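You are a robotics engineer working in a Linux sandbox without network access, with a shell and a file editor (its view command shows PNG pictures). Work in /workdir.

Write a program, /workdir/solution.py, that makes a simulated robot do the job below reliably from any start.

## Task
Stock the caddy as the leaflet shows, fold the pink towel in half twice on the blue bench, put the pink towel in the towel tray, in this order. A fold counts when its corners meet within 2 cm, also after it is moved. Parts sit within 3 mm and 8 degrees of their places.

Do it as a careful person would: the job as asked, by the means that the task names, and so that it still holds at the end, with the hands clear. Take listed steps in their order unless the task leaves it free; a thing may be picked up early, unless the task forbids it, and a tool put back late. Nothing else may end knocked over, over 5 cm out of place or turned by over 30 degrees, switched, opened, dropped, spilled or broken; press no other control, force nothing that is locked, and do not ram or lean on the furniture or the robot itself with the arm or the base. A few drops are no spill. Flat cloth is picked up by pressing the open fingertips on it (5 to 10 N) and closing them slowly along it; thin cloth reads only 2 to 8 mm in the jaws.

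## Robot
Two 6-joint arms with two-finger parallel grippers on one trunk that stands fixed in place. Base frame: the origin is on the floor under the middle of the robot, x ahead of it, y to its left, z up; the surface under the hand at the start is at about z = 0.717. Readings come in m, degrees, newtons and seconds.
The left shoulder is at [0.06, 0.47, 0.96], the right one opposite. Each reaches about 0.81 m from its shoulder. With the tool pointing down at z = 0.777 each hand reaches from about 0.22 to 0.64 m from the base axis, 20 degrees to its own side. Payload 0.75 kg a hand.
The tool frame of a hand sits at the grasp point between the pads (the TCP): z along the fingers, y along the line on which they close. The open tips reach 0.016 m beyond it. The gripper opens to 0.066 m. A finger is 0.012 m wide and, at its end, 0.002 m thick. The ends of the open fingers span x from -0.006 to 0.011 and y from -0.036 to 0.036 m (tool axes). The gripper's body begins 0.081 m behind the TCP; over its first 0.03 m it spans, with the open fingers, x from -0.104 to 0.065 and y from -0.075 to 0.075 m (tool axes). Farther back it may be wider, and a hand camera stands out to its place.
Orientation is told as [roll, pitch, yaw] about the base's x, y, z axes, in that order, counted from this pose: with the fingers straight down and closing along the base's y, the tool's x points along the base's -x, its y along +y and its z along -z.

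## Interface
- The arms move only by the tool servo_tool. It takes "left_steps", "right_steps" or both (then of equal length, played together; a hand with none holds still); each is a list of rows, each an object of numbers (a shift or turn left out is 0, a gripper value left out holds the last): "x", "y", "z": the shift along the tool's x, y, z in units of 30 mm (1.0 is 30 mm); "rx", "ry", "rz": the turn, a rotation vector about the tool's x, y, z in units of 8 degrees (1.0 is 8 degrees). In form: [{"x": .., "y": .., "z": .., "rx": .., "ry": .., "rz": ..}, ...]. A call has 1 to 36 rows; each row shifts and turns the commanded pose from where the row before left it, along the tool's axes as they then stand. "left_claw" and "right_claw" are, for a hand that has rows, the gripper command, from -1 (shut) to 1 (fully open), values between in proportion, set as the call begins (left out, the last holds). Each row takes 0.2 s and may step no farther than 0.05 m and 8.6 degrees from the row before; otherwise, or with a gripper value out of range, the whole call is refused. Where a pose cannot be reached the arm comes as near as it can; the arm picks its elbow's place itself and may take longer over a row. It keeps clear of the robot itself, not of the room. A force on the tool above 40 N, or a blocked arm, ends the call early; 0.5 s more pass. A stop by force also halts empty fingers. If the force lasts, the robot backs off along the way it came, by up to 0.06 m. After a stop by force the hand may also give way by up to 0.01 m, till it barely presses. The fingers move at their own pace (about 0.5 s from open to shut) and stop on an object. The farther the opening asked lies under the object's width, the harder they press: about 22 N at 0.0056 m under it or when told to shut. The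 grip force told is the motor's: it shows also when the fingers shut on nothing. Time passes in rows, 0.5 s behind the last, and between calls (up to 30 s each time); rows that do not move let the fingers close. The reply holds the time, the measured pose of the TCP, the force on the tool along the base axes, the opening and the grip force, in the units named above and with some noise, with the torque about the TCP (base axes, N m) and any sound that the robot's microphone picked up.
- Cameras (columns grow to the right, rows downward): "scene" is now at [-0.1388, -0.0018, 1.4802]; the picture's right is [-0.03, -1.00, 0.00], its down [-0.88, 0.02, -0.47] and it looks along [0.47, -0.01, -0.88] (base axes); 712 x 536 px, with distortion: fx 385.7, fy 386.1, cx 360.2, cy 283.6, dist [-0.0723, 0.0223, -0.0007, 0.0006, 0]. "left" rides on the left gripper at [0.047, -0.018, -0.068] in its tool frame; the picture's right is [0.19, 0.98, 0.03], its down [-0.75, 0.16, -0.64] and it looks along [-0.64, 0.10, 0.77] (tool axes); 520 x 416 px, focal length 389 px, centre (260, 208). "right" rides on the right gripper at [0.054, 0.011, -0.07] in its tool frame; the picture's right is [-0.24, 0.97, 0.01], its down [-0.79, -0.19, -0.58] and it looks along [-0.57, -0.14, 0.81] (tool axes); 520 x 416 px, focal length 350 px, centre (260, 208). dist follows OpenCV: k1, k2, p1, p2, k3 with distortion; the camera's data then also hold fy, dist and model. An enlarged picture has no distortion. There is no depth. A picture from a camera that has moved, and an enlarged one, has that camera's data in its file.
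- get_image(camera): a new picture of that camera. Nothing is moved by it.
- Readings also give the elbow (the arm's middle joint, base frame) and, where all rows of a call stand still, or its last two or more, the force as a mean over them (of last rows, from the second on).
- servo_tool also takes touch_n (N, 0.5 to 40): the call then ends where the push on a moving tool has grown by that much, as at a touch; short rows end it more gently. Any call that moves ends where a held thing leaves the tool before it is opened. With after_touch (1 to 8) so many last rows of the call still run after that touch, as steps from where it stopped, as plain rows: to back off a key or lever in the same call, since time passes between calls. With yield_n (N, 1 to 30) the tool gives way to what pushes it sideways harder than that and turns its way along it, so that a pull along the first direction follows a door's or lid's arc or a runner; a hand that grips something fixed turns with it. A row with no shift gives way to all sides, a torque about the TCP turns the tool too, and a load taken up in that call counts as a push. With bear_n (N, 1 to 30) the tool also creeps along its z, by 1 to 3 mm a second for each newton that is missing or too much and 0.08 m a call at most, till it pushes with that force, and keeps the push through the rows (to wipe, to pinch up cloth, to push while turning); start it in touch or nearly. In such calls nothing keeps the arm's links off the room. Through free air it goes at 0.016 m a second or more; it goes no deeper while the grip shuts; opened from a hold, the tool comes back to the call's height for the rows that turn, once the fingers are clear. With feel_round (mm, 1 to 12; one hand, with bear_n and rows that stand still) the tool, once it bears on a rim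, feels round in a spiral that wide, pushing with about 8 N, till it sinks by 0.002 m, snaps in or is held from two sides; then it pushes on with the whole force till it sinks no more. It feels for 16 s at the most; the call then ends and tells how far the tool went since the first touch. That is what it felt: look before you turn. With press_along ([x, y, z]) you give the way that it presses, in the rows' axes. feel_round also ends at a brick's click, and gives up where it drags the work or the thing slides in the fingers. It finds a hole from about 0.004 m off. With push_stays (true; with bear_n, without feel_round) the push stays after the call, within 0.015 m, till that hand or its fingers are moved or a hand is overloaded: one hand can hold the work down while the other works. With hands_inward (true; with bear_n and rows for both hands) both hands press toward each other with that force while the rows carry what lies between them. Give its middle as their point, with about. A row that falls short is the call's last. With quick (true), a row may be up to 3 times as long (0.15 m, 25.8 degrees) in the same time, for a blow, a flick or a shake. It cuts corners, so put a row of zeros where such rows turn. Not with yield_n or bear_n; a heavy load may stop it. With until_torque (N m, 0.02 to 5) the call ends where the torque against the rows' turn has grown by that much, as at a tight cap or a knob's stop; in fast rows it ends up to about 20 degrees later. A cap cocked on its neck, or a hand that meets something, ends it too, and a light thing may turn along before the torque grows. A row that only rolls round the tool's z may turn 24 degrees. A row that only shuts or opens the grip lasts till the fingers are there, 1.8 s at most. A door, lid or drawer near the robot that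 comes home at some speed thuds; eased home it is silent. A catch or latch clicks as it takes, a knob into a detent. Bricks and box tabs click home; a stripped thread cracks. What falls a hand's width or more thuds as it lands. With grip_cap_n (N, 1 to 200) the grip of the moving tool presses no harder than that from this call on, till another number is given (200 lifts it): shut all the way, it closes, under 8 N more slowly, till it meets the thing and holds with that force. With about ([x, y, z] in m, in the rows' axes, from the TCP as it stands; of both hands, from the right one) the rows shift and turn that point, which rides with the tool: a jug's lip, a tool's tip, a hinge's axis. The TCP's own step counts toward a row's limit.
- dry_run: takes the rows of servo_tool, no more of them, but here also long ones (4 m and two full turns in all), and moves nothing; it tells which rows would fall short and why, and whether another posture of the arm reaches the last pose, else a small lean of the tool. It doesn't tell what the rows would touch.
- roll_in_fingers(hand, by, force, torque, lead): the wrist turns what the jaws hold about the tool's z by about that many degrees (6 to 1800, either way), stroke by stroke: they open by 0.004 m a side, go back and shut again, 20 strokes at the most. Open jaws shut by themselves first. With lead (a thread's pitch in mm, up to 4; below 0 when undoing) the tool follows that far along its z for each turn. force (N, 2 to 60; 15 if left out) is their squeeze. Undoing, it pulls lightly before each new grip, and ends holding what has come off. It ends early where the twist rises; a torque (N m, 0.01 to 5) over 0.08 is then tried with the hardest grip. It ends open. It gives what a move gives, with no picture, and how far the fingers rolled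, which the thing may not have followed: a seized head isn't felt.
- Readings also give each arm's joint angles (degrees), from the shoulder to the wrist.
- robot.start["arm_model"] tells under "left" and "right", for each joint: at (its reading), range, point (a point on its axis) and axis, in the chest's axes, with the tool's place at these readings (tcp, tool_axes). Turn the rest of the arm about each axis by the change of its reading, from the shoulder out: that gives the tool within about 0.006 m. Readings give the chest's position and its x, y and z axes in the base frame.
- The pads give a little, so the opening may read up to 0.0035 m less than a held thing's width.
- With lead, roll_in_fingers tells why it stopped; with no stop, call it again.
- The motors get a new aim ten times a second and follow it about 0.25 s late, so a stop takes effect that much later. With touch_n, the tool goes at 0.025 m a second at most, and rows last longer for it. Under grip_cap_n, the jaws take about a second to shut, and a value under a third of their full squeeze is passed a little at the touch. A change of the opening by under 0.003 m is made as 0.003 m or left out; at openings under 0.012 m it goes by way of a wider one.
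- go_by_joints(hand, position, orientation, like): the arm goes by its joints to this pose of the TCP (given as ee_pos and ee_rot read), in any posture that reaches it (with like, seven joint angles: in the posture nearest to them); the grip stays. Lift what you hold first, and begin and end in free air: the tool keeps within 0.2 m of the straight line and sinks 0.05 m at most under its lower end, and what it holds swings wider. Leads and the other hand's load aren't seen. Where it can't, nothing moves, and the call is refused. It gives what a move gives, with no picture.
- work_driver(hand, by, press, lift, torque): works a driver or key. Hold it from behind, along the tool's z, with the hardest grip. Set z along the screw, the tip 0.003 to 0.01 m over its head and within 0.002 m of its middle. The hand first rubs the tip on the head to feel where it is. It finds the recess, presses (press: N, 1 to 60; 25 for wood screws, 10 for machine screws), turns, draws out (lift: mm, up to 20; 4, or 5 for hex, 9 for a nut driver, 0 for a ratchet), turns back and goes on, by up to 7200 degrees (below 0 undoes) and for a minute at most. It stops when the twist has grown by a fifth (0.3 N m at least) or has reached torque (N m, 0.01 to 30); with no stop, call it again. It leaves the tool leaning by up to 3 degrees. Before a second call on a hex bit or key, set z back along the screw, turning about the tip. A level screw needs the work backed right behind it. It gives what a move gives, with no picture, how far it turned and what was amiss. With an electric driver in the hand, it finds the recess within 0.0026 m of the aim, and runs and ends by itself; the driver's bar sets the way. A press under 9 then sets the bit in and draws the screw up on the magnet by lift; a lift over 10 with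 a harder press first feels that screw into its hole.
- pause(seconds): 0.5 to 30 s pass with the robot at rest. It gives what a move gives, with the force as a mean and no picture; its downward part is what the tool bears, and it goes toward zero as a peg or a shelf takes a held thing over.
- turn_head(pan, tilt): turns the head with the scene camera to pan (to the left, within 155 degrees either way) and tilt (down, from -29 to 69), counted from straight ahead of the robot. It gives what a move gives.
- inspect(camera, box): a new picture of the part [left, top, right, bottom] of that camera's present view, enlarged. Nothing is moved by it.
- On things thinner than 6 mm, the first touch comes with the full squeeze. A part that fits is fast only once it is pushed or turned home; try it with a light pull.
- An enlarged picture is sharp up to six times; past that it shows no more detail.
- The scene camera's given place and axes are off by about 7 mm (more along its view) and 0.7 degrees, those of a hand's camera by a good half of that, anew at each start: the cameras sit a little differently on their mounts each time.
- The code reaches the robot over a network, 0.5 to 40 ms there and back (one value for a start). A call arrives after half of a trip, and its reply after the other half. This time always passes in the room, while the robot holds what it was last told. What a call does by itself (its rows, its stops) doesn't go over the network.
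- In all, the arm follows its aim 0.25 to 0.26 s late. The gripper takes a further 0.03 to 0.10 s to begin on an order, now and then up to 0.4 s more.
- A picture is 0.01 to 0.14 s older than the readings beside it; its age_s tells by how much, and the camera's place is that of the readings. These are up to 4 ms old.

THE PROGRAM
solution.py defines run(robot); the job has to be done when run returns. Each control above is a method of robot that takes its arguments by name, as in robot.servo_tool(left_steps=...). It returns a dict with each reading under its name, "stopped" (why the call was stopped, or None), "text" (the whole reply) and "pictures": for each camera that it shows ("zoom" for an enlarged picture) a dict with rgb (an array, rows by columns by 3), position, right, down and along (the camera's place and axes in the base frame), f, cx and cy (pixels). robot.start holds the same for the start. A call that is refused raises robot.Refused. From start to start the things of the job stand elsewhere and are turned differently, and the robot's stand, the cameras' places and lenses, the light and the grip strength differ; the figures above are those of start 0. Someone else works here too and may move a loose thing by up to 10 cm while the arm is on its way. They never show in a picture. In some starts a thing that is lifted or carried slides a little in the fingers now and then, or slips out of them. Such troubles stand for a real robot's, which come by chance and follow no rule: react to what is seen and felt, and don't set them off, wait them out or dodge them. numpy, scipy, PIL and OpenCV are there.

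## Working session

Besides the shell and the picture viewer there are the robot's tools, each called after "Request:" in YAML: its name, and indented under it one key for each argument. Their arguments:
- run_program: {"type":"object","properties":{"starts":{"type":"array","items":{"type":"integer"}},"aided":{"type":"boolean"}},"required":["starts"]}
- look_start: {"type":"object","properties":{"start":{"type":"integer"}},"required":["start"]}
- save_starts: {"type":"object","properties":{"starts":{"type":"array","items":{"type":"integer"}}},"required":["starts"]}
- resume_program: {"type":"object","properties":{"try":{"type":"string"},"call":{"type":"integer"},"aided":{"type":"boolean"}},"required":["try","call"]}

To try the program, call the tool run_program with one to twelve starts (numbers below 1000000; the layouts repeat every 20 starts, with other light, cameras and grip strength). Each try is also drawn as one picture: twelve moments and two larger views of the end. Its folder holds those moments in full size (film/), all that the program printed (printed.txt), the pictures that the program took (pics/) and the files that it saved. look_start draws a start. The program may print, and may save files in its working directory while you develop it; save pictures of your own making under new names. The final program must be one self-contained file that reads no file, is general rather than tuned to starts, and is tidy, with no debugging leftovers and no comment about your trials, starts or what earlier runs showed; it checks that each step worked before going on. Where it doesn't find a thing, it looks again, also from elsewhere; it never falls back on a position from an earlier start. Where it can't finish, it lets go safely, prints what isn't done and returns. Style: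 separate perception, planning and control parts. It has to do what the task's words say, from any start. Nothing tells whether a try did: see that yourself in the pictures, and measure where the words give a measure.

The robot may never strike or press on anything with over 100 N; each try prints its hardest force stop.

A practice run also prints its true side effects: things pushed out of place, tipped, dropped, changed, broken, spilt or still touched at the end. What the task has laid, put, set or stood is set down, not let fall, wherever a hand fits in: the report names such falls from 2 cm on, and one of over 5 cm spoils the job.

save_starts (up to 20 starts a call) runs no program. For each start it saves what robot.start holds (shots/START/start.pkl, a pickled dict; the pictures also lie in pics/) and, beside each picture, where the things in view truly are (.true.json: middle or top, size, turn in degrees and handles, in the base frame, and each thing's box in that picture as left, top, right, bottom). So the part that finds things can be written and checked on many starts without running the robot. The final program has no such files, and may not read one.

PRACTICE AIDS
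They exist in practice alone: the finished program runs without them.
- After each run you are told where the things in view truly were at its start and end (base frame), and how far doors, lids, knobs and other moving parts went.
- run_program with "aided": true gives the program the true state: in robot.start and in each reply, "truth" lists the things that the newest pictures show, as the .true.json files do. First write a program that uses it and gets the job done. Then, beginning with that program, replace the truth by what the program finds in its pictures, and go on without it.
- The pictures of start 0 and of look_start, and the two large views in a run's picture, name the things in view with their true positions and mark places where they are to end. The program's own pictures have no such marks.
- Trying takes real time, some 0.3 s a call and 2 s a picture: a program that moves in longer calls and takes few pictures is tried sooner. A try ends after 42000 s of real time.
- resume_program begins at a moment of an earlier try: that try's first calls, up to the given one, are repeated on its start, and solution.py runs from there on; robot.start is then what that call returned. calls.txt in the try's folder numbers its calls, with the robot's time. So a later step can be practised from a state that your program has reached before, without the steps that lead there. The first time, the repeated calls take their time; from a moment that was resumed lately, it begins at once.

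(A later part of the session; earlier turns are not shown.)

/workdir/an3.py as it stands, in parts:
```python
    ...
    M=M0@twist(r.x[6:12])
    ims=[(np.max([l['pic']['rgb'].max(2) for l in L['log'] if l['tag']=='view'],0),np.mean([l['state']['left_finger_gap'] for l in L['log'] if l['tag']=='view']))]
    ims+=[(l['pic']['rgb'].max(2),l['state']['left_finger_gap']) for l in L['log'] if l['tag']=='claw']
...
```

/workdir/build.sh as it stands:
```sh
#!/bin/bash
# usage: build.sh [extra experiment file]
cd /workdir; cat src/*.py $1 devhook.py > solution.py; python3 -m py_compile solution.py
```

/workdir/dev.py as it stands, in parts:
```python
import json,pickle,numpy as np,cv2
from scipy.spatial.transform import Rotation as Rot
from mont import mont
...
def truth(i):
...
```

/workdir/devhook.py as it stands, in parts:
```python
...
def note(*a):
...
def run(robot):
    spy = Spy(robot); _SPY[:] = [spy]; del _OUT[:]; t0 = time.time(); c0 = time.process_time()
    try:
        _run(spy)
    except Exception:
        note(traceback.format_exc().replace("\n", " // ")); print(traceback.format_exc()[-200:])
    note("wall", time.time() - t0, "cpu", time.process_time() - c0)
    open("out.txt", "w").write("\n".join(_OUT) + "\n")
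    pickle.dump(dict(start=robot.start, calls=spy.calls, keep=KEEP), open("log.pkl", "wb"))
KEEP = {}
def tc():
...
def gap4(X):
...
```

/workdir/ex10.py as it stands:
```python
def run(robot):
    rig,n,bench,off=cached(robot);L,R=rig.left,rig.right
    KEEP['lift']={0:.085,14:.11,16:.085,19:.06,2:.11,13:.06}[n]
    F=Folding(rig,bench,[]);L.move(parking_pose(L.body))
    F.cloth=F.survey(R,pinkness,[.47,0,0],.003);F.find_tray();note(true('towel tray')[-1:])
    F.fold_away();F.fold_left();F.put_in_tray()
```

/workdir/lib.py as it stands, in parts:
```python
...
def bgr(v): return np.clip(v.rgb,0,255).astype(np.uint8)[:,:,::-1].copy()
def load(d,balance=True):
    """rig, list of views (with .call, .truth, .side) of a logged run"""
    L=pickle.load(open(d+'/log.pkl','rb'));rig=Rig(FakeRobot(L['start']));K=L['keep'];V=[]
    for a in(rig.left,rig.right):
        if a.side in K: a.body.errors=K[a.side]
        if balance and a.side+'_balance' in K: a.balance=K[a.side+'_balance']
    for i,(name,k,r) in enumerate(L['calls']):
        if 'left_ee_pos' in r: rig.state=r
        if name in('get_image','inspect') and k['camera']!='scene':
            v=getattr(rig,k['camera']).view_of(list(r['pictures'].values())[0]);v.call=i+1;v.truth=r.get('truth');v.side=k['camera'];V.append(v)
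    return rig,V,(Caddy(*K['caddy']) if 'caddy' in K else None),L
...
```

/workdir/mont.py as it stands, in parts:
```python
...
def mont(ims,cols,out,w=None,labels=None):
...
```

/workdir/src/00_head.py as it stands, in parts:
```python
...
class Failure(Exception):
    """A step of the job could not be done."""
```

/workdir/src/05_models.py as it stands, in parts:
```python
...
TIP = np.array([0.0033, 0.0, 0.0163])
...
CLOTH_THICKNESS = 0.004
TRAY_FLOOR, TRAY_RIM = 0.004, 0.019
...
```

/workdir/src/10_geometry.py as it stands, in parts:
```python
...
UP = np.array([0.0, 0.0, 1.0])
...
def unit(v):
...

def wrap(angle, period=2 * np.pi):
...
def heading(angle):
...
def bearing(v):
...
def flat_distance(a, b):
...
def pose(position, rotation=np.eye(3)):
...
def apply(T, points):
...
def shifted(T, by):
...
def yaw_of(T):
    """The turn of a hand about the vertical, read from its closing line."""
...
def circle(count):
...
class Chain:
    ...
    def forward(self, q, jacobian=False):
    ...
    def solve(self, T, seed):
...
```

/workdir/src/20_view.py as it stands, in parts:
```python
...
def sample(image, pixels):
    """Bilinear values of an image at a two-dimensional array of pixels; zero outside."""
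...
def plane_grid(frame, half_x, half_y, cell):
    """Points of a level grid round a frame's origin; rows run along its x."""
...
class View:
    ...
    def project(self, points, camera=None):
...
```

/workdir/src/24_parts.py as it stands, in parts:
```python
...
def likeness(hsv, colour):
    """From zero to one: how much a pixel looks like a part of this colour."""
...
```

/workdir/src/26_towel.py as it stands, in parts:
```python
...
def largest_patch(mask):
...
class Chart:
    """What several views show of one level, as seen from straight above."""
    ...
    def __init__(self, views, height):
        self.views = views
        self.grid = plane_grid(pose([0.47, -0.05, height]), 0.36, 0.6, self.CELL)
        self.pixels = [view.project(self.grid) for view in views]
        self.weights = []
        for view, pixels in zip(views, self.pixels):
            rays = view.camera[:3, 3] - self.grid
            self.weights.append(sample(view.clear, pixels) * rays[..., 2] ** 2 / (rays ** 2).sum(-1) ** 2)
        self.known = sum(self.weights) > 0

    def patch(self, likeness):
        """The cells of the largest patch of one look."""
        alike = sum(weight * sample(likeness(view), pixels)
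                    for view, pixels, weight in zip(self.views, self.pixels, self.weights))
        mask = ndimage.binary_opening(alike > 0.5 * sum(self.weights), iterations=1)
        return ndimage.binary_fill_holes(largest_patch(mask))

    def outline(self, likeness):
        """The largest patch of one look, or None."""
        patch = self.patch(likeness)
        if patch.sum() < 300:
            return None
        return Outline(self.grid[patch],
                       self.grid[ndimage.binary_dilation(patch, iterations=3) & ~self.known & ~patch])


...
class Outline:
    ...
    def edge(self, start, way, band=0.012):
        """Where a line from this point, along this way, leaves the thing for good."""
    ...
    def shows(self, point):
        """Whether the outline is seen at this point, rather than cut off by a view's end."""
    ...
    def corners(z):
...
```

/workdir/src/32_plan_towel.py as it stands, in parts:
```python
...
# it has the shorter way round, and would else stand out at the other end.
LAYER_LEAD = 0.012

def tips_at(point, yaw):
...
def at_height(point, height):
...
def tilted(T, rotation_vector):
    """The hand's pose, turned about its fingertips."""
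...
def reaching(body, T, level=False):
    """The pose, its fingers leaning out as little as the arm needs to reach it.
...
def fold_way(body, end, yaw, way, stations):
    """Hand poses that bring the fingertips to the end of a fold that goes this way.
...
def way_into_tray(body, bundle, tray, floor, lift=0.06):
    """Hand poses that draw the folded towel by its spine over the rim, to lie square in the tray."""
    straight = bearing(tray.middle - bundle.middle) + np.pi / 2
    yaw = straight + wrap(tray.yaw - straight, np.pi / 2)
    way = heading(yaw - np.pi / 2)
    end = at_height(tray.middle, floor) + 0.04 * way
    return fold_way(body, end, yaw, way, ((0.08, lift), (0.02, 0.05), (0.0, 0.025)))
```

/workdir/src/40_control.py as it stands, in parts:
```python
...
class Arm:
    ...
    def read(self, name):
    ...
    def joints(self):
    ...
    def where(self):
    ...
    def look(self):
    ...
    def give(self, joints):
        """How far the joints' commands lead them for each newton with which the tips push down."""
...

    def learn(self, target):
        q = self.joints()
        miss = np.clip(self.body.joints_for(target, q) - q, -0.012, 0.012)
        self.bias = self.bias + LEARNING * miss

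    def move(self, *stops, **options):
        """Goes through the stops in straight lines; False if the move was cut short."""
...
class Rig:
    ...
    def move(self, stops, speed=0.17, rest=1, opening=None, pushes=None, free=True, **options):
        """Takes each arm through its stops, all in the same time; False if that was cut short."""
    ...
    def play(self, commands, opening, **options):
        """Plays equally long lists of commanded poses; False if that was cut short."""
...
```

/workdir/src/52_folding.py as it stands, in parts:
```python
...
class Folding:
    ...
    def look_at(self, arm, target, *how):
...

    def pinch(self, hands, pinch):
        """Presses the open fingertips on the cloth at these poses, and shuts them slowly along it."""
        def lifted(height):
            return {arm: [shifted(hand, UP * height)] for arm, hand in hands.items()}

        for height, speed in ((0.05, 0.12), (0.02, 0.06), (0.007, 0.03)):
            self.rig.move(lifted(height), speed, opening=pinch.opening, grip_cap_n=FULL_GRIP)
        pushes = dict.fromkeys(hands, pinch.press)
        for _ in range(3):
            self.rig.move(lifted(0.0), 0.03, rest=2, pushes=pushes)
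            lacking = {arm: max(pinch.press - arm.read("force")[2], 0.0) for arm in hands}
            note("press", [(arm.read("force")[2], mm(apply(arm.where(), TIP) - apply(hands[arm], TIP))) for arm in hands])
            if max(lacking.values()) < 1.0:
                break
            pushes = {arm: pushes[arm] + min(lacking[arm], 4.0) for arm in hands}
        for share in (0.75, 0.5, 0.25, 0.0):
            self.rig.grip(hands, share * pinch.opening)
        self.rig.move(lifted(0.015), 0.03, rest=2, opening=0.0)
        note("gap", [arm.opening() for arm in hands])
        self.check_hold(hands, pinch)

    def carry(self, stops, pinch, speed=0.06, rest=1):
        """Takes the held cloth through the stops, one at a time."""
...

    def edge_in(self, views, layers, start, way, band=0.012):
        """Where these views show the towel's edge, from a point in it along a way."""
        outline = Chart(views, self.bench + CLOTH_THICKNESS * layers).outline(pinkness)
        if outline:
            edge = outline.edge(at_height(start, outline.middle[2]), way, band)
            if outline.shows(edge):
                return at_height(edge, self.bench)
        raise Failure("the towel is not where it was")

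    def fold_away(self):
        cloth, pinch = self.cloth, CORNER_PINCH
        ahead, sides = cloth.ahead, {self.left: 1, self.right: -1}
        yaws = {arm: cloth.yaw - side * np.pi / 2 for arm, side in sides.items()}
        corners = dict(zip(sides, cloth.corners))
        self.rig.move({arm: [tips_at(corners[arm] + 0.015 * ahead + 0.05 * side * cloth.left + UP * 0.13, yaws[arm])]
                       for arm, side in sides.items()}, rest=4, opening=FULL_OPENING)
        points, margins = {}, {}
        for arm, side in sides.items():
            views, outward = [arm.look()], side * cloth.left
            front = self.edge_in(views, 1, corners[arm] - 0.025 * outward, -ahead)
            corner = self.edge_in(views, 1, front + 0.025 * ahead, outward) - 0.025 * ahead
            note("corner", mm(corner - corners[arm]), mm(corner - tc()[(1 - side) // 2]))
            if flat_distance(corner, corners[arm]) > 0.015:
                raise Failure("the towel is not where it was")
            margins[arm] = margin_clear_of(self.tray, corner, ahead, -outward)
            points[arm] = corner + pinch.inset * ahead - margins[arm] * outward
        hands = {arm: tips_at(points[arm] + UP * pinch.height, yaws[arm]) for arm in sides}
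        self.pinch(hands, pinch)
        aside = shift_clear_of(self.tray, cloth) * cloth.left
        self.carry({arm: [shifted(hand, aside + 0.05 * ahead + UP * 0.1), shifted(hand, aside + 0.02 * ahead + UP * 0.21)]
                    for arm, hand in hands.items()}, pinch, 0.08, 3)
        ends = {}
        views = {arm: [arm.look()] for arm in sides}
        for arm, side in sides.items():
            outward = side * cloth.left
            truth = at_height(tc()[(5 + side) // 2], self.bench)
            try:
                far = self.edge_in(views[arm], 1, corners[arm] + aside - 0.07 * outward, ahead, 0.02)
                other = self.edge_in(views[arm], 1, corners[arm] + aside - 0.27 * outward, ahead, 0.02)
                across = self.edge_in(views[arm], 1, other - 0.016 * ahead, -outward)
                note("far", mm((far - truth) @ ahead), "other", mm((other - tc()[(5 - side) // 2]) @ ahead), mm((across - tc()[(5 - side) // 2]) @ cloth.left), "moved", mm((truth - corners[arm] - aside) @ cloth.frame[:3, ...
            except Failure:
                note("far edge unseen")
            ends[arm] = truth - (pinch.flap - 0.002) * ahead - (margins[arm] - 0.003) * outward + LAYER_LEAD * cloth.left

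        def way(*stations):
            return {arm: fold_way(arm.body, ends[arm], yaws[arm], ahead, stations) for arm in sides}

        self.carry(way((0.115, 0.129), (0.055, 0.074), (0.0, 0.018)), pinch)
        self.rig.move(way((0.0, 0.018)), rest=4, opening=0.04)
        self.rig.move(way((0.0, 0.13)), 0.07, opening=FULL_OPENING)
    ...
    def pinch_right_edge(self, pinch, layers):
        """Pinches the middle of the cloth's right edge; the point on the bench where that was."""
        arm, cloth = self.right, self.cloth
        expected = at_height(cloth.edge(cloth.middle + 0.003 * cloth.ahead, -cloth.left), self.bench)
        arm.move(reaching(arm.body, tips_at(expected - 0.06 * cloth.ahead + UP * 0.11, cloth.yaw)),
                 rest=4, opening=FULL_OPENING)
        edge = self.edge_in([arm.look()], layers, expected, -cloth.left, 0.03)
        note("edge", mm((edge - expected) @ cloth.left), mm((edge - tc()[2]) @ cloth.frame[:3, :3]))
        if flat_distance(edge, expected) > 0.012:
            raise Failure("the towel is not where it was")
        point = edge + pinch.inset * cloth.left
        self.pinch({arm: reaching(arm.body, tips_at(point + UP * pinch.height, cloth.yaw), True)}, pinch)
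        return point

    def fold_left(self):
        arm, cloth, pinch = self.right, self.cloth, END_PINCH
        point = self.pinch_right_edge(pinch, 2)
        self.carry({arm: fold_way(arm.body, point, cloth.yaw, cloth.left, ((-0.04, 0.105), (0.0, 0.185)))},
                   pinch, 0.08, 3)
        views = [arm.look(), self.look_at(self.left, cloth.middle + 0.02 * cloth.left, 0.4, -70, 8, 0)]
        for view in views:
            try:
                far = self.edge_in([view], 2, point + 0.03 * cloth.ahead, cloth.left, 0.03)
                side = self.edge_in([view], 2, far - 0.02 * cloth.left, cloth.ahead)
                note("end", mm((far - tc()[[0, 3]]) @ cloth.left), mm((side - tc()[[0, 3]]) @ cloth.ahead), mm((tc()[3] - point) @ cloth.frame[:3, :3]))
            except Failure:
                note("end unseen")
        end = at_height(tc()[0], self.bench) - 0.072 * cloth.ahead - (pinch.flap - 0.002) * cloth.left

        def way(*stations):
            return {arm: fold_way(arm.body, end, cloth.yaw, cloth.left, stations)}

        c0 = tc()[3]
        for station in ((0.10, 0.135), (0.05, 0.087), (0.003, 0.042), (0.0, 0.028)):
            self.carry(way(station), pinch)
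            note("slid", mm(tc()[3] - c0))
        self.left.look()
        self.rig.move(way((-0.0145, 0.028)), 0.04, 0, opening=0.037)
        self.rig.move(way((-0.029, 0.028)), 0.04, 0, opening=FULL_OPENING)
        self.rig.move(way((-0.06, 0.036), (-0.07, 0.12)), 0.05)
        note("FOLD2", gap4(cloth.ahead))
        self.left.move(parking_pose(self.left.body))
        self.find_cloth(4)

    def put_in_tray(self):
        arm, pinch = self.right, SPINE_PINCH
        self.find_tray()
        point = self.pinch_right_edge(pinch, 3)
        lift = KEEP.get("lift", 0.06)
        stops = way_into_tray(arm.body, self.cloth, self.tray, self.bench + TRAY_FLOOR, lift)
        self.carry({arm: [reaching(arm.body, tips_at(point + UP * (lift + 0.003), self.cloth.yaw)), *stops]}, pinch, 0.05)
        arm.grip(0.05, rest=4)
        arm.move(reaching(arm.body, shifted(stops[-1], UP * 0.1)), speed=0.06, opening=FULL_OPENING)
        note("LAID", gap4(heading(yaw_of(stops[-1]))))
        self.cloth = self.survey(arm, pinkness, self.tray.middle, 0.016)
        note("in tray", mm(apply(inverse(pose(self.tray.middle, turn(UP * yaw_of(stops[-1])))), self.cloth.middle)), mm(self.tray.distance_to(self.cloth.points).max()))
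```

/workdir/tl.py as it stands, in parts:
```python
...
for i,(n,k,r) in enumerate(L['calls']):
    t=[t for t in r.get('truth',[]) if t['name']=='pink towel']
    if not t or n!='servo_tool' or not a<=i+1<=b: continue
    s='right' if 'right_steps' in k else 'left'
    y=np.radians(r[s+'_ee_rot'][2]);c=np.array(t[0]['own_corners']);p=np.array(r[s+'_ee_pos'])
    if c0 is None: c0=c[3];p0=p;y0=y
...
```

```bash
cd /workdir && cat > calls.py <<'E'
import sys,pickle,numpy as np
from mont import mont
# usage: calls.py RUN cols width start:call,call ...
ims=[];lab=[]
for a in sys.argv[4:]:
    s,cs=a.split(':');L=pickle.load(open(f'runs/{sys.argv[1]}_start{s}/log.pkl','rb'))
    for c in map(int,cs.split(',')):
        while L['calls'][c-1][0] not in('get_image','inspect'): c-=1
        n,k,r=L['calls'][c-1];im=np.array(list(r['pictures'].values())[0]['rgb'],np.uint8)[:,:,::-1]
        ims.append((im if k['camera']=='scene' else im[::-1,::-1]).copy());lab.append(f'{s}:{c} {k["camera"][0]}')
mont(ims,int(sys.argv[2]),'tmp/m.png',int(sys.argv[3]),lab)
E
python3 calls.py 020 6 320 0:26,27,51,53,66,93 2:28,29,53,55,68,93 19:26,27,51,53,66,93
```

```text
(no output)
```

View /workdir/tmp/m.png

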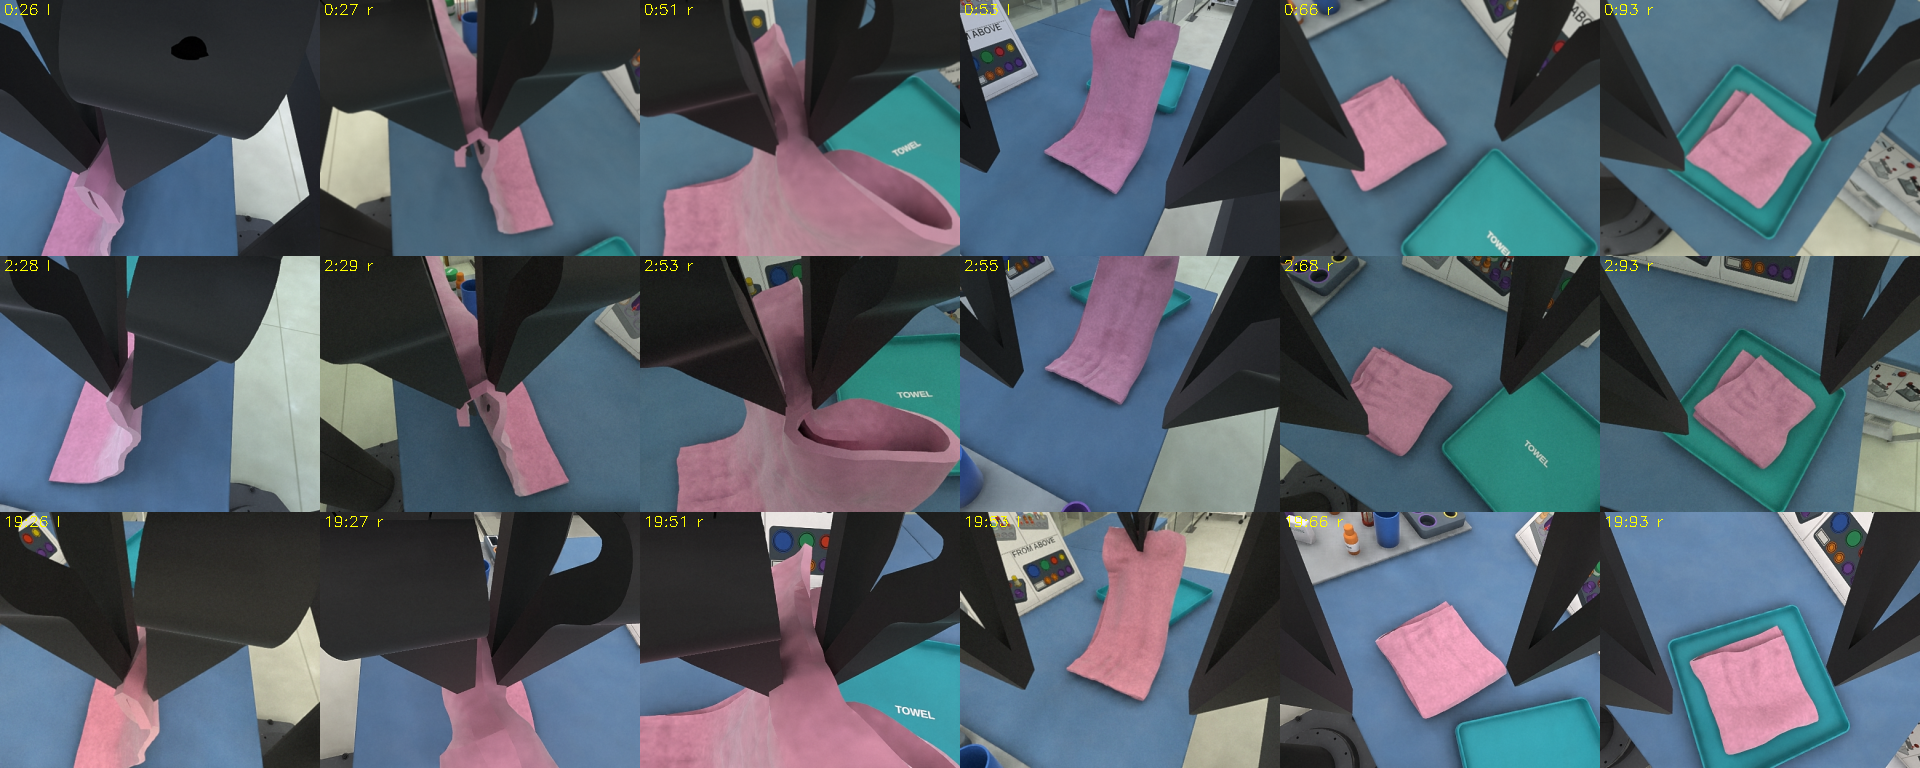

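```bash
cd /workdir && cat > an6.py <<'E'
from lib import *
def mm(x): return np.round(np.nan_to_num(np.asarray(x))*1e3).astype(int).tolist()
ims=[]
for d in ['019_start0','019_start14','019_start16','020_start0','020_start2','020_start19']:
    rig,V,_,L=load('runs/'+d);off=L['keep']['off'];bench=L['keep']['bench']
    C=lambda r:np.array([t for t in r['truth'] if t['name']=='pink towel'][0]['own_corners'])+off
    c=C(L['start']);X=unit((c[2]+c[3]-c[0]-c[1])*[1,1,0]);R=np.array([X,np.cross(UP,X),UP]).T
    r=[r for n,k,r in L['calls'] if n=='servo_tool' and r['left_finger_gap']<.01 and r['left_ee_pos'][2]>bench+.2][0];e=C(r)
    print(d,mm((e[[3,2]]-c[[0,1]])@R),np.degrees([bearing(X),bearing(c[0]-c[1])-np.pi/2]).round(1))
    if d[:3]=='020':
        vs=[v for v in V if v.opening<.007][:2]
        for v,k,s in zip(vs,(3,2),(1,-1)):
            o=Chart([v],bench+.004).outline(pinkness)
            print('  ',[(mm((o.edge(at_height(e[k]-s*a*R[:,1],bench+.004),X)-e[k]-(e[5-k]-e[k])*a/.3)@X),bool(o.shows(o.edge(at_height(e[k]-s*a*R[:,1],bench+.004),X)))) for a in (.02,.05,.08,.11)],mm((o.edge(e[k]-.016*X,s*R[:,1])-e[k])@R[:,1]))
        vs=[v for v in V if v.call<vs[0].call][-2:]
        for v,k in zip(vs,(0,1)):
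            g=plane_grid(pose(at_height(c[k],bench+.004),R),.06,.06,.0005);ims.append(sample(bgr(v),v.project(g))[::-1,::-1].copy());cv2.circle(ims[-1],(120,120),2,(0,0,0),-1)
mont(ims,6,'tmp/m.png')
E
python3 an6.py; python3 tl.py 020 0 82 89
```

```text
019_start0 [[133, -3, 0], [136, 0, -1]] [0.5 1.5]
019_start14 [[137, -1, 0], [141, 1, -1]] [5.1 6.4]
019_start16 [[138, -5, 0], [142, -4, -1]] [-4.  -2.8]
020_start0 [[140, -6, 0], [137, -5, -1]] [0.5 1.5]
   [(2, True), (3, True), (7, True), (0, False)] -13
   [(0, False), (0, False), (0, False), (0, False)] 342
020_start2 [[137, 24, 0], [138, 24, -1]] [7.4 8.6]
   [(1, True), (3, True), (6, True), (8, True)] -2
   [(-2, True), (-1, True), (1, True), (5, True)] 0
020_start19 [[140, 39, 0], [130, 38, -6]] [2.5 5.7]
   [(3, True), (5, True), (9, True), (0, False)] -10
   [(0, False), (12, False), (9, True), (10, True)] 59
82 r 0.0128 [0, 0, 0] 12.6 c3 [0, 0, 0] x [-4, -11, -15] y [10, 20, 5] z [6, 9, 17]
83 r 0.0099 [0, -5, 13] -1.6 c3 [1, -6, 0] x [-4, -11, -15] y [10, 20, 5] z [5, 9, 17]
84 r 0.0091 [0, -6, 78] -2.4 c3 [3, -48, 0] x [-4, -10, -11] y [10, 21, 5] z [5, 8, 17]
85 r 0.009 [37, -161, 79] -1.5 c3 [26, -170, 20] x [-4, -10, -3] y [3, 11, -18] z [6, 11, 17]
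86 r 0.009 [47, -220, 44] 0.1 c3 [33, -216, 4] x [-3, -10, -2] y [3, 10, -17] z [6, 11, 17]
87 r 0.009 [51, -243, 18] 1.8 c3 [35, -225, 4] x [-4, -11, -3] y [3, 10, -17] z [6, 11, 17]
88 r 0.0502 [50, -243, 17] 1.3 c3 [35, -225, 4] x [-4, -10, -3] y [3, 10, -16] z [6, 11, 17]
89 r 0.066 [51, -243, 119] -1.8 c3 [35, -225, 4] x [-4, -10, -3] y [3, 10, -16] z [6, 11, 17]
```

View /workdir/tmp/m.png

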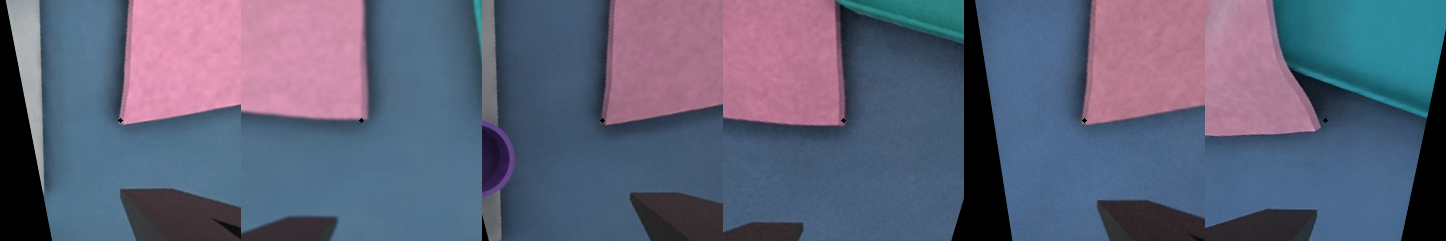

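```bash
cd /workdir && python3 - <<'E'
def edit(p,*pairs):
    s=open(p).read()
    for a,b in pairs:
        if isinstance(a,tuple): i=s.index(a[0]);j=s.index(a[1],i);s=s[:i]+b+s[j:]
        else:
            assert s.count(a)==1,(a,s.count(a));s=s.replace(a,b)
    open(p,'w').write(s)
import inspect
open('ed.py','w').write('''def edit(p,*pairs):
    p='/workdir/'+p;s=open(p).read()
    for a,b in pairs:
        if isinstance(a,tuple): i=s.index(a[0]);j=s.index(a[1],i) if a[1] else len(s);s=s[:i]+b+s[j:]
        else:
            assert s.count(a)==1,(a,s.count(a));s=s.replace(a,b)
    open(p,'w').write(s)
''')
edit('src/26_towel.py',
(('    def patch(self, likeness)','        if patch.sum() < 300'),'''    def outline(self, likeness, near=None):
        """The largest patch of one look, anywhere or in the neighbourhood of a point; or None."""
        alike = sum(weight * sample(likeness(view), pixels)
                    for view, pixels, weight in zip(self.views, self.pixels, self.weights))
        known = sum(self.weights) > 0
        if near is not None:
            known &= np.linalg.norm(self.grid - near, axis=-1) < 0.06
        mask = ndimage.binary_opening(known & (alike > 0.5 * sum(self.weights)))
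        patch = ndimage.binary_fill_holes(largest_patch(mask))
'''),('patch.sum() < 300','patch.sum() < 150'),('~self.known & ~patch','~known & ~patch'),('        self.known = sum(self.weights) > 0\n',''))
edit('src/40_control.py',('    def learn(self, target):','''    def harder(self, newtons):
        """The command with which the tips push down by so many newtons more."""
        q = self.joints()
        return self.body.chain.forward(self.body.chain.solve(self.command, q) + newtons * self.give(q))

    def learn(self, target):'''))
edit('src/32_plan_towel.py',('LAYER_LEAD = 0.012','LAYER_LEAD = 0.008'),('((0.08, lift), (0.02, 0.05), (0.0, 0.025))','((0.08, lift), (0.02, 0.04), (0.0, 0.025))'))
edit('src/52_folding.py',
('def pinch(self, hands, pinch):','def pinch(self, hands, pinch, inward=np.zeros(3)):'),
(('        pushes = dict.fromkeys','        note("gap"'),'''        self.rig.move(lifted(0.0), 0.03, rest=2, pushes=dict.fromkeys(hands, pinch.press))
        for _ in range(2):
            lacking = {arm: np.clip(pinch.press - arm.read("force")[2], 0.0, 4.0) for arm in hands}
            note("press", [(arm.read("force")[2], mm(apply(arm.where(), TIP) - apply(hands[arm], TIP))) for arm in hands])
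            if max(lacking.values()) < 1.0:
                break
            self.rig.play({arm: [arm.harder(lacking[arm])] * 3 for arm in hands}, None)
        step = pinch.opening / 16 * inward
        for share in (0.75, 0.5, 0.25, 0.0):
            self.rig.play({arm: [shifted(arm.command, n * step * (share > 0)) for n in (1, 2)] for arm in hands},
                          share * pinch.opening)
        note("closed", [(arm.read("force")[2], mm(apply(arm.where(), TIP) - apply(hands[arm], TIP))) for arm in hands])
        hands = {arm: shifted(hand, 6 * step) for arm, hand in hands.items()}
        self.rig.move(lifted(0.015), 0.03, rest=2, opening=0.0)
'''),
(('    def edge_in(','    def fold_away'),'''    def edge_in(self, view, layers, expected, way, band=0.012):
        """Where a view shows the towel's edge that faces this way near this point, or None."""
        expected = at_height(expected, self.bench + CLOTH_THICKNESS * layers)
        outline = Chart([view], expected[2]).outline(pinkness, expected)
        edge = outline.edge(expected, way, band) if outline else None
        return at_height(edge, self.bench) if outline and outline.shows(edge) else None

    def confirm_edge(self, view, layers, expected, way, band=0.012):
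        edge = self.edge_in(view, layers, expected, way, band)
        if edge is None or flat_distance(edge, expected) > 0.018:
            raise Failure("the towel is not where it was")
        return edge

'''),
('views, outward = [arm.look()], side * cloth.left','view, outward = arm.look(), side * cloth.left'),
('front = self.edge_in(views,','front = self.confirm_edge(view,'),('corner = self.edge_in(views,','corner = self.confirm_edge(view,'),
('''            if flat_distance(corner, corners[arm]) > 0.015:
                raise Failure("the towel is not where it was")
''',''),
('edge = self.edge_in([arm.look()], layers','edge = self.confirm_edge(arm.look(), layers'),
('''        if flat_distance(edge, expected) > 0.012:
            raise Failure("the towel is not where it was")
''',''),
(('        ends = {}\n','        def way(*stations):\n            return {arm: fold_way(arm.body, ends'),'''        ends = {}
        for arm, side in sides.items():
            view, inward = arm.look(), -side * cloth.left
            expected = points[arm] + aside + 0.121 * ahead
            edges = [(self.edge_in(view, 1, expected + along * inward, ahead), along) for along in (0.01, 0.035, 0.06, 0.085)]
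            beyond = [(edge - expected) @ ahead - 0.07 * (along + margins[arm]) for edge, along in edges if edge is not None]
            beyond = np.median([0.0, *beyond])
            truth = at_height(tc()[(5 + side) // 2], self.bench)
            note("far", mm(beyond), sum(e is not None for e, _ in edges), mm((expected + beyond * ahead - margins[arm] * inward - truth) @ cloth.frame[:3, :3]))
            ends[arm] = expected + (beyond - pinch.flap + 0.002) * ahead + LAYER_LEAD * cloth.left

'''),
('''        self.pinch({arm: reaching(arm.body, tips_at(point + UP * pinch.height, cloth.yaw), True)}, pinch)
''','''        hand = tilted(tips_at(point + UP * pinch.height, cloth.yaw), KEEP["roll"] * cloth.ahead)
        self.pinch({arm: reaching(arm.body, hand, True)}, pinch, cloth.left * KEEP["gather"][layers - 2])
'''),
(('        views = [arm.look(), self.look_at','        def way(*stations):\n            return {arm: fold_way(arm.body, end,'),'''        view = self.look_at(self.left, cloth.middle + 0.02 * cloth.left, 0.4, -70, 8, 0)
        far = self.edge_in(view, 2, point + 0.145 * cloth.left + 0.03 * cloth.ahead, cloth.left, 0.03)
        side = self.edge_in(view, 2, far - 0.02 * cloth.left + 0.045 * cloth.ahead, cloth.ahead)
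        note("end", mm((far - tc()[[0, 3]]) @ cloth.left), mm((side - tc()[[0, 3]]) @ cloth.ahead), mm((tc()[3] - point) @ cloth.frame[:3, :3]))
        margin = (cloth.edge(point, cloth.ahead) - point) @ cloth.ahead
        end = side - margin * cloth.ahead - (pinch.flap - 0.025) * cloth.left

'''),
(('        c0 = tc()[3]','        self.rig.move(way((-0.0145'),'''        self.carry(way((0.10, 0.135), (0.05, 0.087), (0.003, 0.042), (0.0, 0.028)), pinch)
'''),
('''        self.carry({arm: [reaching(arm.body, tips_at(point + UP * (lift + 0.003), self.cloth.yaw)), *stops]}, pinch, 0.05)
''','''        stops = [reaching(arm.body, tips_at(point + UP * (lift + 0.003), self.cloth.yaw)), *stops]
        self.carry({arm: [tilted(T, -T[:3, 0] * KEEP["drag_roll"] * k) for T, k in zip(stops, (1, 1, 1, .4))]}, pinch, 0.05)
'''),
('''        note("in tray"''','''        yaw = yaw_of(stops[-1]); yaw += wrap(self.cloth.yaw - yaw, np.pi / 2); X, Y = heading(yaw), heading(yaw + np.pi / 2)
        for h in (0.018, 0.014):
            start = at_height(self.cloth.middle + 0.045 * X + 0.015 * Y, self.bench + TRAY_FLOOR + h); c0 = tc()[3]
            for d, up, v in ((0, .04, .17), (0, .015, .05), (0, 0, .03), (.025, 0, .03), (.025, .04, .05)):
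                arm.move(reaching(arm.body, tips_at(start + d * Y + UP * up, yaw)), speed=v, opening=0.016, free=up > 0)
                if not up: f = arm.read("force")[2], mm(apply(arm.where(), TIP)[2] - start[2])
            note("STROKE", h, f, gap4(X), mm((tc()[3] - c0) @ Y))
        note("in tray"'''))
E
sed -i "s/^    KEEP\['lift'\].*/    KEEP.update(zip(('lift','roll','gather','drag_roll'),{0:(.045,.04,(1,0),0),2:(.055,.04,(1,1),.6),14:(.045,.07,(1,1),0),16:(.045,.07,(0,0),.6)}[n]))/; s/;note(true('towel tray')\[-1:\])//" ex10.py && ./build.sh "cache.py ex10.py"
```

```text
(no output)
```

Request:
run_program:
  starts: [0,2,14,16]
  aided: true

```text
start 0: the program ran to its end; ended at 23 s after 13 calls; force stops 0; side effects: none; picture: runs/021_start0/film.png
truly, at the start (base frame, m): mouthwash beaker middle [0.434, 0.26, 0.76], turned -88.0 degrees; polish tub middle [0.4, 0.427, 0.746], turned 99.0 degrees; brushing timer middle [0.434, 0.386, 0.76], turned 143.0 degrees; microbrush tube middle [0.345, 0.469, 0.757], turned -87.0 degrees; mixing pot middle [0.302, 0.408, 0.743], turned -8.0 degrees; mixing pot middle [0.276, 0.317, 0.743], turned 96.0 degrees; varnish bottle middle [0.354, 0.378, 0.755], turned -130.0 degrees; varnish bottle middle [0.366, 0.258, 0.755], turned -88.0 degrees; floss dispenser middle [0.32, 0.334, 0.748], turned 26.0 degrees; pink towel middle [0.467, 0.018, 0.72], its own corners [[0.307, 0.171, 0.72], [0.315, -0.131, 0.721], [0.619, -0.129, 0.72], [0.611, 0.174, 0.72]], 100% lying open; blue bench top [0.592, 0.018, 0.717], turned -88.0 degrees; towel tray top [0.433, -0.288, 0.721], turned -81.0 degrees; hygiene set-up board middle [0.435, 0.347, 0.721], turned -88.0 degrees; hygiene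 caddy middle [0.541, 0.351, 0.737], turned -88.0 degrees; towel tray middle [0.433, -0.288, 0.728], turned -81.0 degrees
truly, at the end (base frame, m): mouthwash beaker middle [0.434, 0.26, 0.76], turned -88.0 degrees; polish tub middle [0.4, 0.427, 0.746], turned 99.0 degrees; brushing timer middle [0.434, 0.386, 0.76], turned 143.0 degrees; microbrush tube middle [0.345, 0.469, 0.757], turned -87.0 degrees; mixing pot middle [0.302, 0.408, 0.743], turned -8.0 degrees; mixing pot middle [0.276, 0.317, 0.743], turned 96.0 degrees; varnish bottle middle [0.354, 0.378, 0.755], turned -130.0 degrees; varnish bottle middle [0.366, 0.258, 0.755], turned -88.0 degrees; floss dispenser middle [0.32, 0.334, 0.748], turned 26.0 degrees; pink towel middle [0.467, 0.018, 0.72], its own corners [[0.307, 0.171, 0.72], [0.315, -0.131, 0.721], [0.619, -0.129, 0.72], [0.611, 0.174, 0.72]], 100% lying open; blue bench top [0.592, 0.018, 0.717], turned -88.0 degrees; towel tray top [0.433, -0.288, 0.721], turned -81.0 degrees; towel tray middle [0.433, -0.288, 0.728], turned -81.0 degrees; hygiene set-up board middle [0.435, 0.347, 0.721], turned -88.0 degrees; hygiene caddy middle [0.541, 0.351, 0.737], turned -88.0 degrees
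~~~~~~~~^^^^^^^^^^^^^^^^^^^^^^^^^^^^^^^^^^^^^^^^^
  File "solution.py", line 1822, in confirm_edge
    raise Failure("the towel is not where it was")
<run_path>.Failure: the towel is not where it was

start 2: the program ran to its end; ended at 25 s after 15 calls; force stops 0; side effects: none; picture: runs/021_start2/film.png
truly, at the start (base frame, m): mouthwash beaker middle [0.462, 0.171, 0.756], turned -81.0 degrees; polish tub middle [0.42, 0.311, 0.741], turned -125.0 degrees; brushing timer middle [0.359, 0.335, 0.755], turned -26.0 degrees; microbrush tube middle [0.331, 0.201, 0.752], turned 96.0 degrees; mixing pot middle [0.278, 0.26, 0.738], turned 50.0 degrees; mixing pot middle [0.325, 0.126, 0.738], turned -14.0 degrees; varnish bottle middle [0.403, 0.24, 0.75], turned 178.0 degrees; varnish bottle middle [0.442, 0.253, 0.75], turned -169.0 degrees; floss dispenser middle [0.273, 0.335, 0.743], turned 2.0 degrees; pink towel middle [0.527, -0.074, 0.714], its own corners [[0.349, 0.058, 0.714], [0.394, -0.241, 0.715], [0.694, -0.202, 0.714], [0.65, 0.097, 0.714]], 100% lying open; blue bench top [0.651, -0.059, 0.712], turned -81.0 degrees; towel tray top [0.549, -0.36, 0.716], turned -98.0 degrees; hygiene set-up board middle [0.455, 0.249, 0.716], turned -81.0 degrees; hygiene caddy middle [0.573, 0.267, 0.732], turned -81.0 degrees
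truly, at the end (base frame, m): mouthwash beaker middle [0.462, 0.171, 0.756], turned -81.0 degrees; polish tub middle [0.42, 0.311, 0.741], turned -125.0 degrees; brushing timer middle [0.359, 0.335, 0.755], turned -26.0 degrees; microbrush tube middle [0.331, 0.201, 0.752], turned 96.0 degrees; mixing pot middle [0.278, 0.26, 0.738], turned 50.0 degrees; mixing pot middle [0.325, 0.126, 0.738], turned -14.0 degrees; varnish bottle middle [0.403, 0.24, 0.75], turned 178.0 degrees; varnish bottle middle [0.442, 0.253, 0.75], turned -169.0 degrees; floss dispenser middle [0.273, 0.335, 0.743], turned 2.0 degrees; pink towel middle [0.527, -0.074, 0.714], its own corners [[0.349, 0.058, 0.714], [0.394, -0.241, 0.715], [0.694, -0.202, 0.714], [0.65, 0.097, 0.714]], 100% lying open; blue bench top [0.651, -0.059, 0.712], turned -81.0 degrees; towel tray middle [0.549, -0.36, 0.722], turned -98.0 degrees; hygiene set-up board middle [0.455, 0.249, 0.716], turned -81.0 degrees; hygiene caddy middle [0.573, 0.267, 0.732], turned -81.0 degrees
~~~~~~~~^^^^^^^^^^^^^^^^^^^^^^^^^^^^^^^^^^^^^^^^^
  File "solution.py", line 1822, in confirm_edge
    raise Failure("the towel is not where it was")
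<run_path>.Failure: the towel is not where it was

start 14: the program ran to its end; ended at 19 s after 11 calls; force stops 0; side effects: none; picture: runs/021_start14/film.png
truly, at the start (base frame, m): mouthwash beaker middle [0.45, 0.255, 0.766], turned -83.0 degrees; polish tub middle [0.443, 0.421, 0.75], turned -3.0 degrees; brushing timer middle [0.421, 0.363, 0.765], turned 175.0 degrees; microbrush tube middle [0.369, 0.429, 0.762], turned 104.0 degrees; mixing pot middle [0.297, 0.424, 0.747], turned 100.0 degrees; mixing pot middle [0.335, 0.224, 0.747], turned 64.0 degrees; varnish bottle middle [0.344, 0.329, 0.76], turned 165.0 degrees; varnish bottle middle [0.377, 0.246, 0.76], turned -83.0 degrees; floss dispenser middle [0.288, 0.287, 0.752], turned 54.0 degrees; pink towel middle [0.505, 0.011, 0.722], its own corners [[0.332, 0.15, 0.722], [0.366, -0.151, 0.723], [0.668, -0.124, 0.722], [0.635, 0.177, 0.722]], 100% lying open; blue bench top [0.629, 0.02, 0.719], turned -83.0 degrees; towel tray top [0.567, -0.314, 0.723], turned -80.0 degrees; hygiene set-up board middle [0.446, 0.336, 0.723], turned -83.0 degrees; hygiene caddy middle [0.561, 0.349, 0.74], turned -83.0 degrees; towel tray middle [0.567, -0.314, 0.728], turned -80.0 degrees
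truly, at the end (base frame, m): mouthwash beaker middle [0.45, 0.255, 0.766], turned -83.0 degrees; polish tub middle [0.443, 0.421, 0.75], turned -3.0 degrees; brushing timer middle [0.421, 0.363, 0.765], turned 175.0 degrees; microbrush tube middle [0.369, 0.429, 0.762], turned 104.0 degrees; mixing pot middle [0.297, 0.424, 0.747], turned 100.0 degrees; mixing pot middle [0.335, 0.224, 0.747], turned 64.0 degrees; varnish bottle middle [0.344, 0.329, 0.76], turned 165.0 degrees; varnish bottle middle [0.377, 0.246, 0.76], turned -83.0 degrees; floss dispenser middle [0.288, 0.287, 0.752], turned 54.0 degrees; pink towel middle [0.505, 0.011, 0.722], its own corners [[0.332, 0.15, 0.722], [0.366, -0.151, 0.723], [0.668, -0.124, 0.722], [0.635, 0.177, 0.722]], 100% lying open; blue bench top [0.629, 0.02, 0.719], turned -83.0 degrees; towel tray top [0.567, -0.314, 0.723], turned -80.0 degrees; hygiene set-up board middle [0.446, 0.336, 0.723], turned -83.0 degrees; towel tray middle [0.567, -0.314, 0.728], turned -80.0 degrees; hygiene caddy middle [0.561, 0.349, 0.74], turned -83.0 degrees
~~~~~~~~^^^^^^^^^^^^^^^^^^^^^^^^^^^^^^^^^^^^^^^^^
  File "solution.py", line 1822, in confirm_edge
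    raise Failure("the towel is not where it was")
<run_path>.Failure: the towel is not where it was

start 16: the program ran to its end; ended at 22 s after 13 calls; force stops 0; side effects: none; picture: runs/021_start16/film.png
truly, at the start (base frame, m): mouthwash beaker middle [0.447, 0.243, 0.767], turned -92.0 degrees; polish tub middle [0.456, 0.429, 0.751], turned -87.0 degrees; brushing timer middle [0.401, 0.336, 0.765], turned 27.0 degrees; microbrush tube middle [0.4, 0.417, 0.762], turned -144.0 degrees; mixing pot middle [0.308, 0.429, 0.748], turned 29.0 degrees; mixing pot middle [0.318, 0.263, 0.748], turned -139.0 degrees; varnish bottle middle [0.354, 0.423, 0.76], turned -133.0 degrees; varnish bottle middle [0.356, 0.37, 0.76], turned 160.0 degrees; floss dispenser middle [0.303, 0.337, 0.753], turned 98.0 degrees; pink towel middle [0.463, -0.003, 0.725], its own corners [[0.314, 0.162, 0.725], [0.299, -0.14, 0.726], [0.602, -0.161, 0.725], [0.617, 0.141, 0.725]], 100% lying open; blue bench top [0.587, -0.013, 0.722], turned -92.0 degrees; towel tray top [0.434, -0.321, 0.726], turned -132.0 degrees; hygiene set-up board middle [0.456, 0.328, 0.726], turned -92.0 degrees; hygiene caddy middle [0.575, 0.323, 0.742], turned -92.0 degrees; towel tray middle [0.434, -0.321, 0.732], turned -132.0 degrees; caddy leaflet middle [0.743, -0.106, 0.862], turned -93.0 degrees
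truly, at the end (base frame, m): mouthwash beaker middle [0.447, 0.243, 0.767], turned -92.0 degrees; polish tub middle [0.456, 0.429, 0.751], turned -87.0 degrees; brushing timer middle [0.401, 0.336, 0.765], turned 27.0 degrees; microbrush tube middle [0.4, 0.417, 0.762], turned -144.0 degrees; mixing pot middle [0.308, 0.429, 0.748], turned 29.0 degrees; mixing pot middle [0.318, 0.263, 0.748], turned -139.0 degrees; varnish bottle middle [0.354, 0.423, 0.76], turned -133.0 degrees; varnish bottle middle [0.356, 0.37, 0.76], turned 160.0 degrees; floss dispenser middle [0.303, 0.337, 0.753], turned 98.0 degrees; pink towel middle [0.463, -0.003, 0.725], its own corners [[0.314, 0.162, 0.725], [0.299, -0.14, 0.726], [0.602, -0.161, 0.725], [0.617, 0.141, 0.725]], 100% lying open; blue bench top [0.587, -0.013, 0.722], turned -92.0 degrees; towel tray top [0.434, -0.321, 0.726], turned -132.0 degrees; hygiene set-up board middle [0.456, 0.328, 0.726], turned -92.0 degrees; towel tray middle [0.434, -0.321, 0.732], turned -132.0 degrees; hygiene caddy middle [0.575, 0.323, 0.742], turned -92.0 degrees; caddy leaflet middle [0.743, -0.106, 0.862], turned -93.0 degrees
~~~~~~~~^^^^^^^^^^^^^^^^^^^^^^^^^^^^^^^^^^^^^^^^^
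  File "solution.py", line 1822, in confirm_edge
    raise Failure("the towel is not where it was")
<run_path>.Failure: the towel is not where it was
```

```bash
cd /workdir && for s in 0 2 14 16; do echo == $s; cat runs/021_start$s/out.txt | grep -v -e 'held thing' -e survey -e corner -e wall| cut -d' ' -f3- | cut -c1-130 | tr -d "'," ; done
```

```text
== 0
== 2
== 14
== 16
```

```bash
cd /workdir && cat > replay.py <<'E'
"""replay.py RUN start : run solution.py against the logged replies (loosely matched)"""
import sys,pickle,runpy,os
L=pickle.load(open(f'/workdir/runs/{sys.argv[1]}_start{sys.argv[2]}/log.pkl','rb'))
class End(BaseException): pass
class R:
    start=L['start'];Refused=type('Refused',(Exception,),{});i=0;last=L['start']
    def servo_tool(s,**k):
        if s.i>=len(L['calls']): raise RuntimeError('END OF LOG')
        if L['calls'][s.i][0]=='servo_tool': s.last=L['calls'][s.i][2];s.i+=1
        return s.last
    def get_image(s,camera,**k):
        while s.i<len(L['calls']) and L['calls'][s.i][1].get('camera')!=camera:
            if L['calls'][s.i][0]=='servo_tool': s.last.update(L['calls'][s.i][2])
            s.i+=1
        if s.i>=len(L['calls']): raise RuntimeError('END OF LOG')
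        s.i+=1;return L['calls'][s.i-1][2]
    inspect=get_image
os.makedirs('/workdir/tmp/rp',exist_ok=True);os.chdir('/workdir/tmp/rp')
runpy.run_path('/workdir/solution.py')['run'](R());print(open('out.txt').read())
E
cut -c1-200 runs/021_start0/out.txt; grep -o "in fold_away.\{100\}" runs/021_start0/out.txt; sed -n '/def fold_away/,/self.pinch/p' src/52_folding.py | tail -14
```

```text
[5 7s] survey 2 [465, 17, 720] [316, 311] 0.2923 0.9296
[11 18s] survey 3 [434, -290, 736] [217, 219] 8.746 0.9897
[13 23s] Traceback (most recent call last): //   File "solution.py", line 1967, in run //     _run(spy) //     ~~~~^^^^^ //   File "solution.py", line 1939, in run //     F.fold_away();F.fold_left();F
[13 23s] wall 16.57 cpu 0.9427
in fold_away //     corner = self.confirm_edge(view, 1, front + 0.025 * ahead, outward) - 0.025 * ahead //      
        yaws = {arm: cloth.yaw - side * np.pi / 2 for arm, side in sides.items()}
        corners = dict(zip(sides, cloth.corners))
        self.rig.move({arm: [tips_at(corners[arm] + 0.015 * ahead + 0.05 * side * cloth.left + UP * 0.13, yaws[arm])]
                       for arm, side in sides.items()}, rest=4, opening=FULL_OPENING)
        points, margins = {}, {}
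        for arm, side in sides.items():
            view, outward = arm.look(), side * cloth.left
            front = self.confirm_edge(view, 1, corners[arm] - 0.025 * outward, -ahead)
            corner = self.confirm_edge(view, 1, front + 0.025 * ahead, outward) - 0.025 * ahead
            note("corner", mm(corner - corners[arm]), mm(corner - tc()[(1 - side) // 2]))
            margins[arm] = margin_clear_of(self.tray, corner, ahead, -outward)
            points[arm] = corner + pinch.inset * ahead - margins[arm] * outward
        hands = {arm: tips_at(points[arm] + UP * pinch.height, yaws[arm]) for arm in sides}
        self.pinch(hands, pinch)
```

```bash
cd /workdir && sed -i 's/front + 0.025 \* ahead, outward)/front + 0.025 * (ahead + outward), outward)/' src/52_folding.py && sed -i 's/print(traceback.format_exc()\[-200:\])/print(traceback.format_exc()[-60:])/; s/note(traceback.format_exc().replace("\\n", " \/\/ "))/note("EXC", traceback.format_exc().splitlines()[-1], [(f.name, f.line[:40]) for f in traceback.extract_tb(__import__("sys").exc_info()[2])[:1:-1]])/' devhook.py && ./build.sh "cache.py ex10.py" && python3 replay.py 020 0 | grep -v -e press -e closed | cut -c1-200
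```

```text
  ^^^^^^^^^^^^^^^^^^^^^^^^^^^^^^^^
RuntimeError: END OF LOG

[5 7s] survey 2 [465, 17, 720] [316, 311] 0.2908 0.9295
[9 15s] survey 2 [434, -289, 736] [218, 218] 8.881 0.9918
[11 20s] corner [1, 0, -3] [1, -2, -3]
[12 20s] corner [-3, 0, -3] [1, -2, -4]
[23 40s] gap [0.0045, 0.004]
[26 46s] far 0 3 [1, 4, 0]
[27 46s] far -4 4 [-1, 3, 0]
[32 57s] FOLD1 [[-5, 12, 6], [6, 13, 8]]
[37 67s] survey 2 [381, 27, 723] [158, 321] -2.573 0.9111
[39 71s] edge -1 [-65, 0, -3]
[48 84s] gap [0.0111]
[52 88s] end [-4, 7] [3, -1] [78, 137, 3]
[59 99s] FOLD2 ('x', [-4, -11, -20], 'y', [10, -34, -67], 'xy', 78, '3d', 84)
[64 112s] survey 2 [385, -34, 729] [153, 165] 1.273 0.9277
[70 124s] survey 3 [433, -290, 736] [217, 220] 8.746 0.9902
[72 127s] edge 0 [-62, -143, -20]
[81 141s] gap [0.0099]
[87 155s] LAID ('x', [-3, -10, -3], 'y', [4, 11, -16], 'xy', 27, '3d', 28)
[91 161s] survey 2 [429, -291, 733] [152, 158] 6.34 0.904
[91 161s] EXC RuntimeError: END OF LOG [('servo_tool', "if s.i>=len(L['calls']): raise RuntimeEr"), ('call', 'r = getattr(self.r, name)(**k)'), ('_call', 'self.state = self.robot.servo_tool(**cal'), (
[91 161s] wall 3.327 cpu 3.384
```

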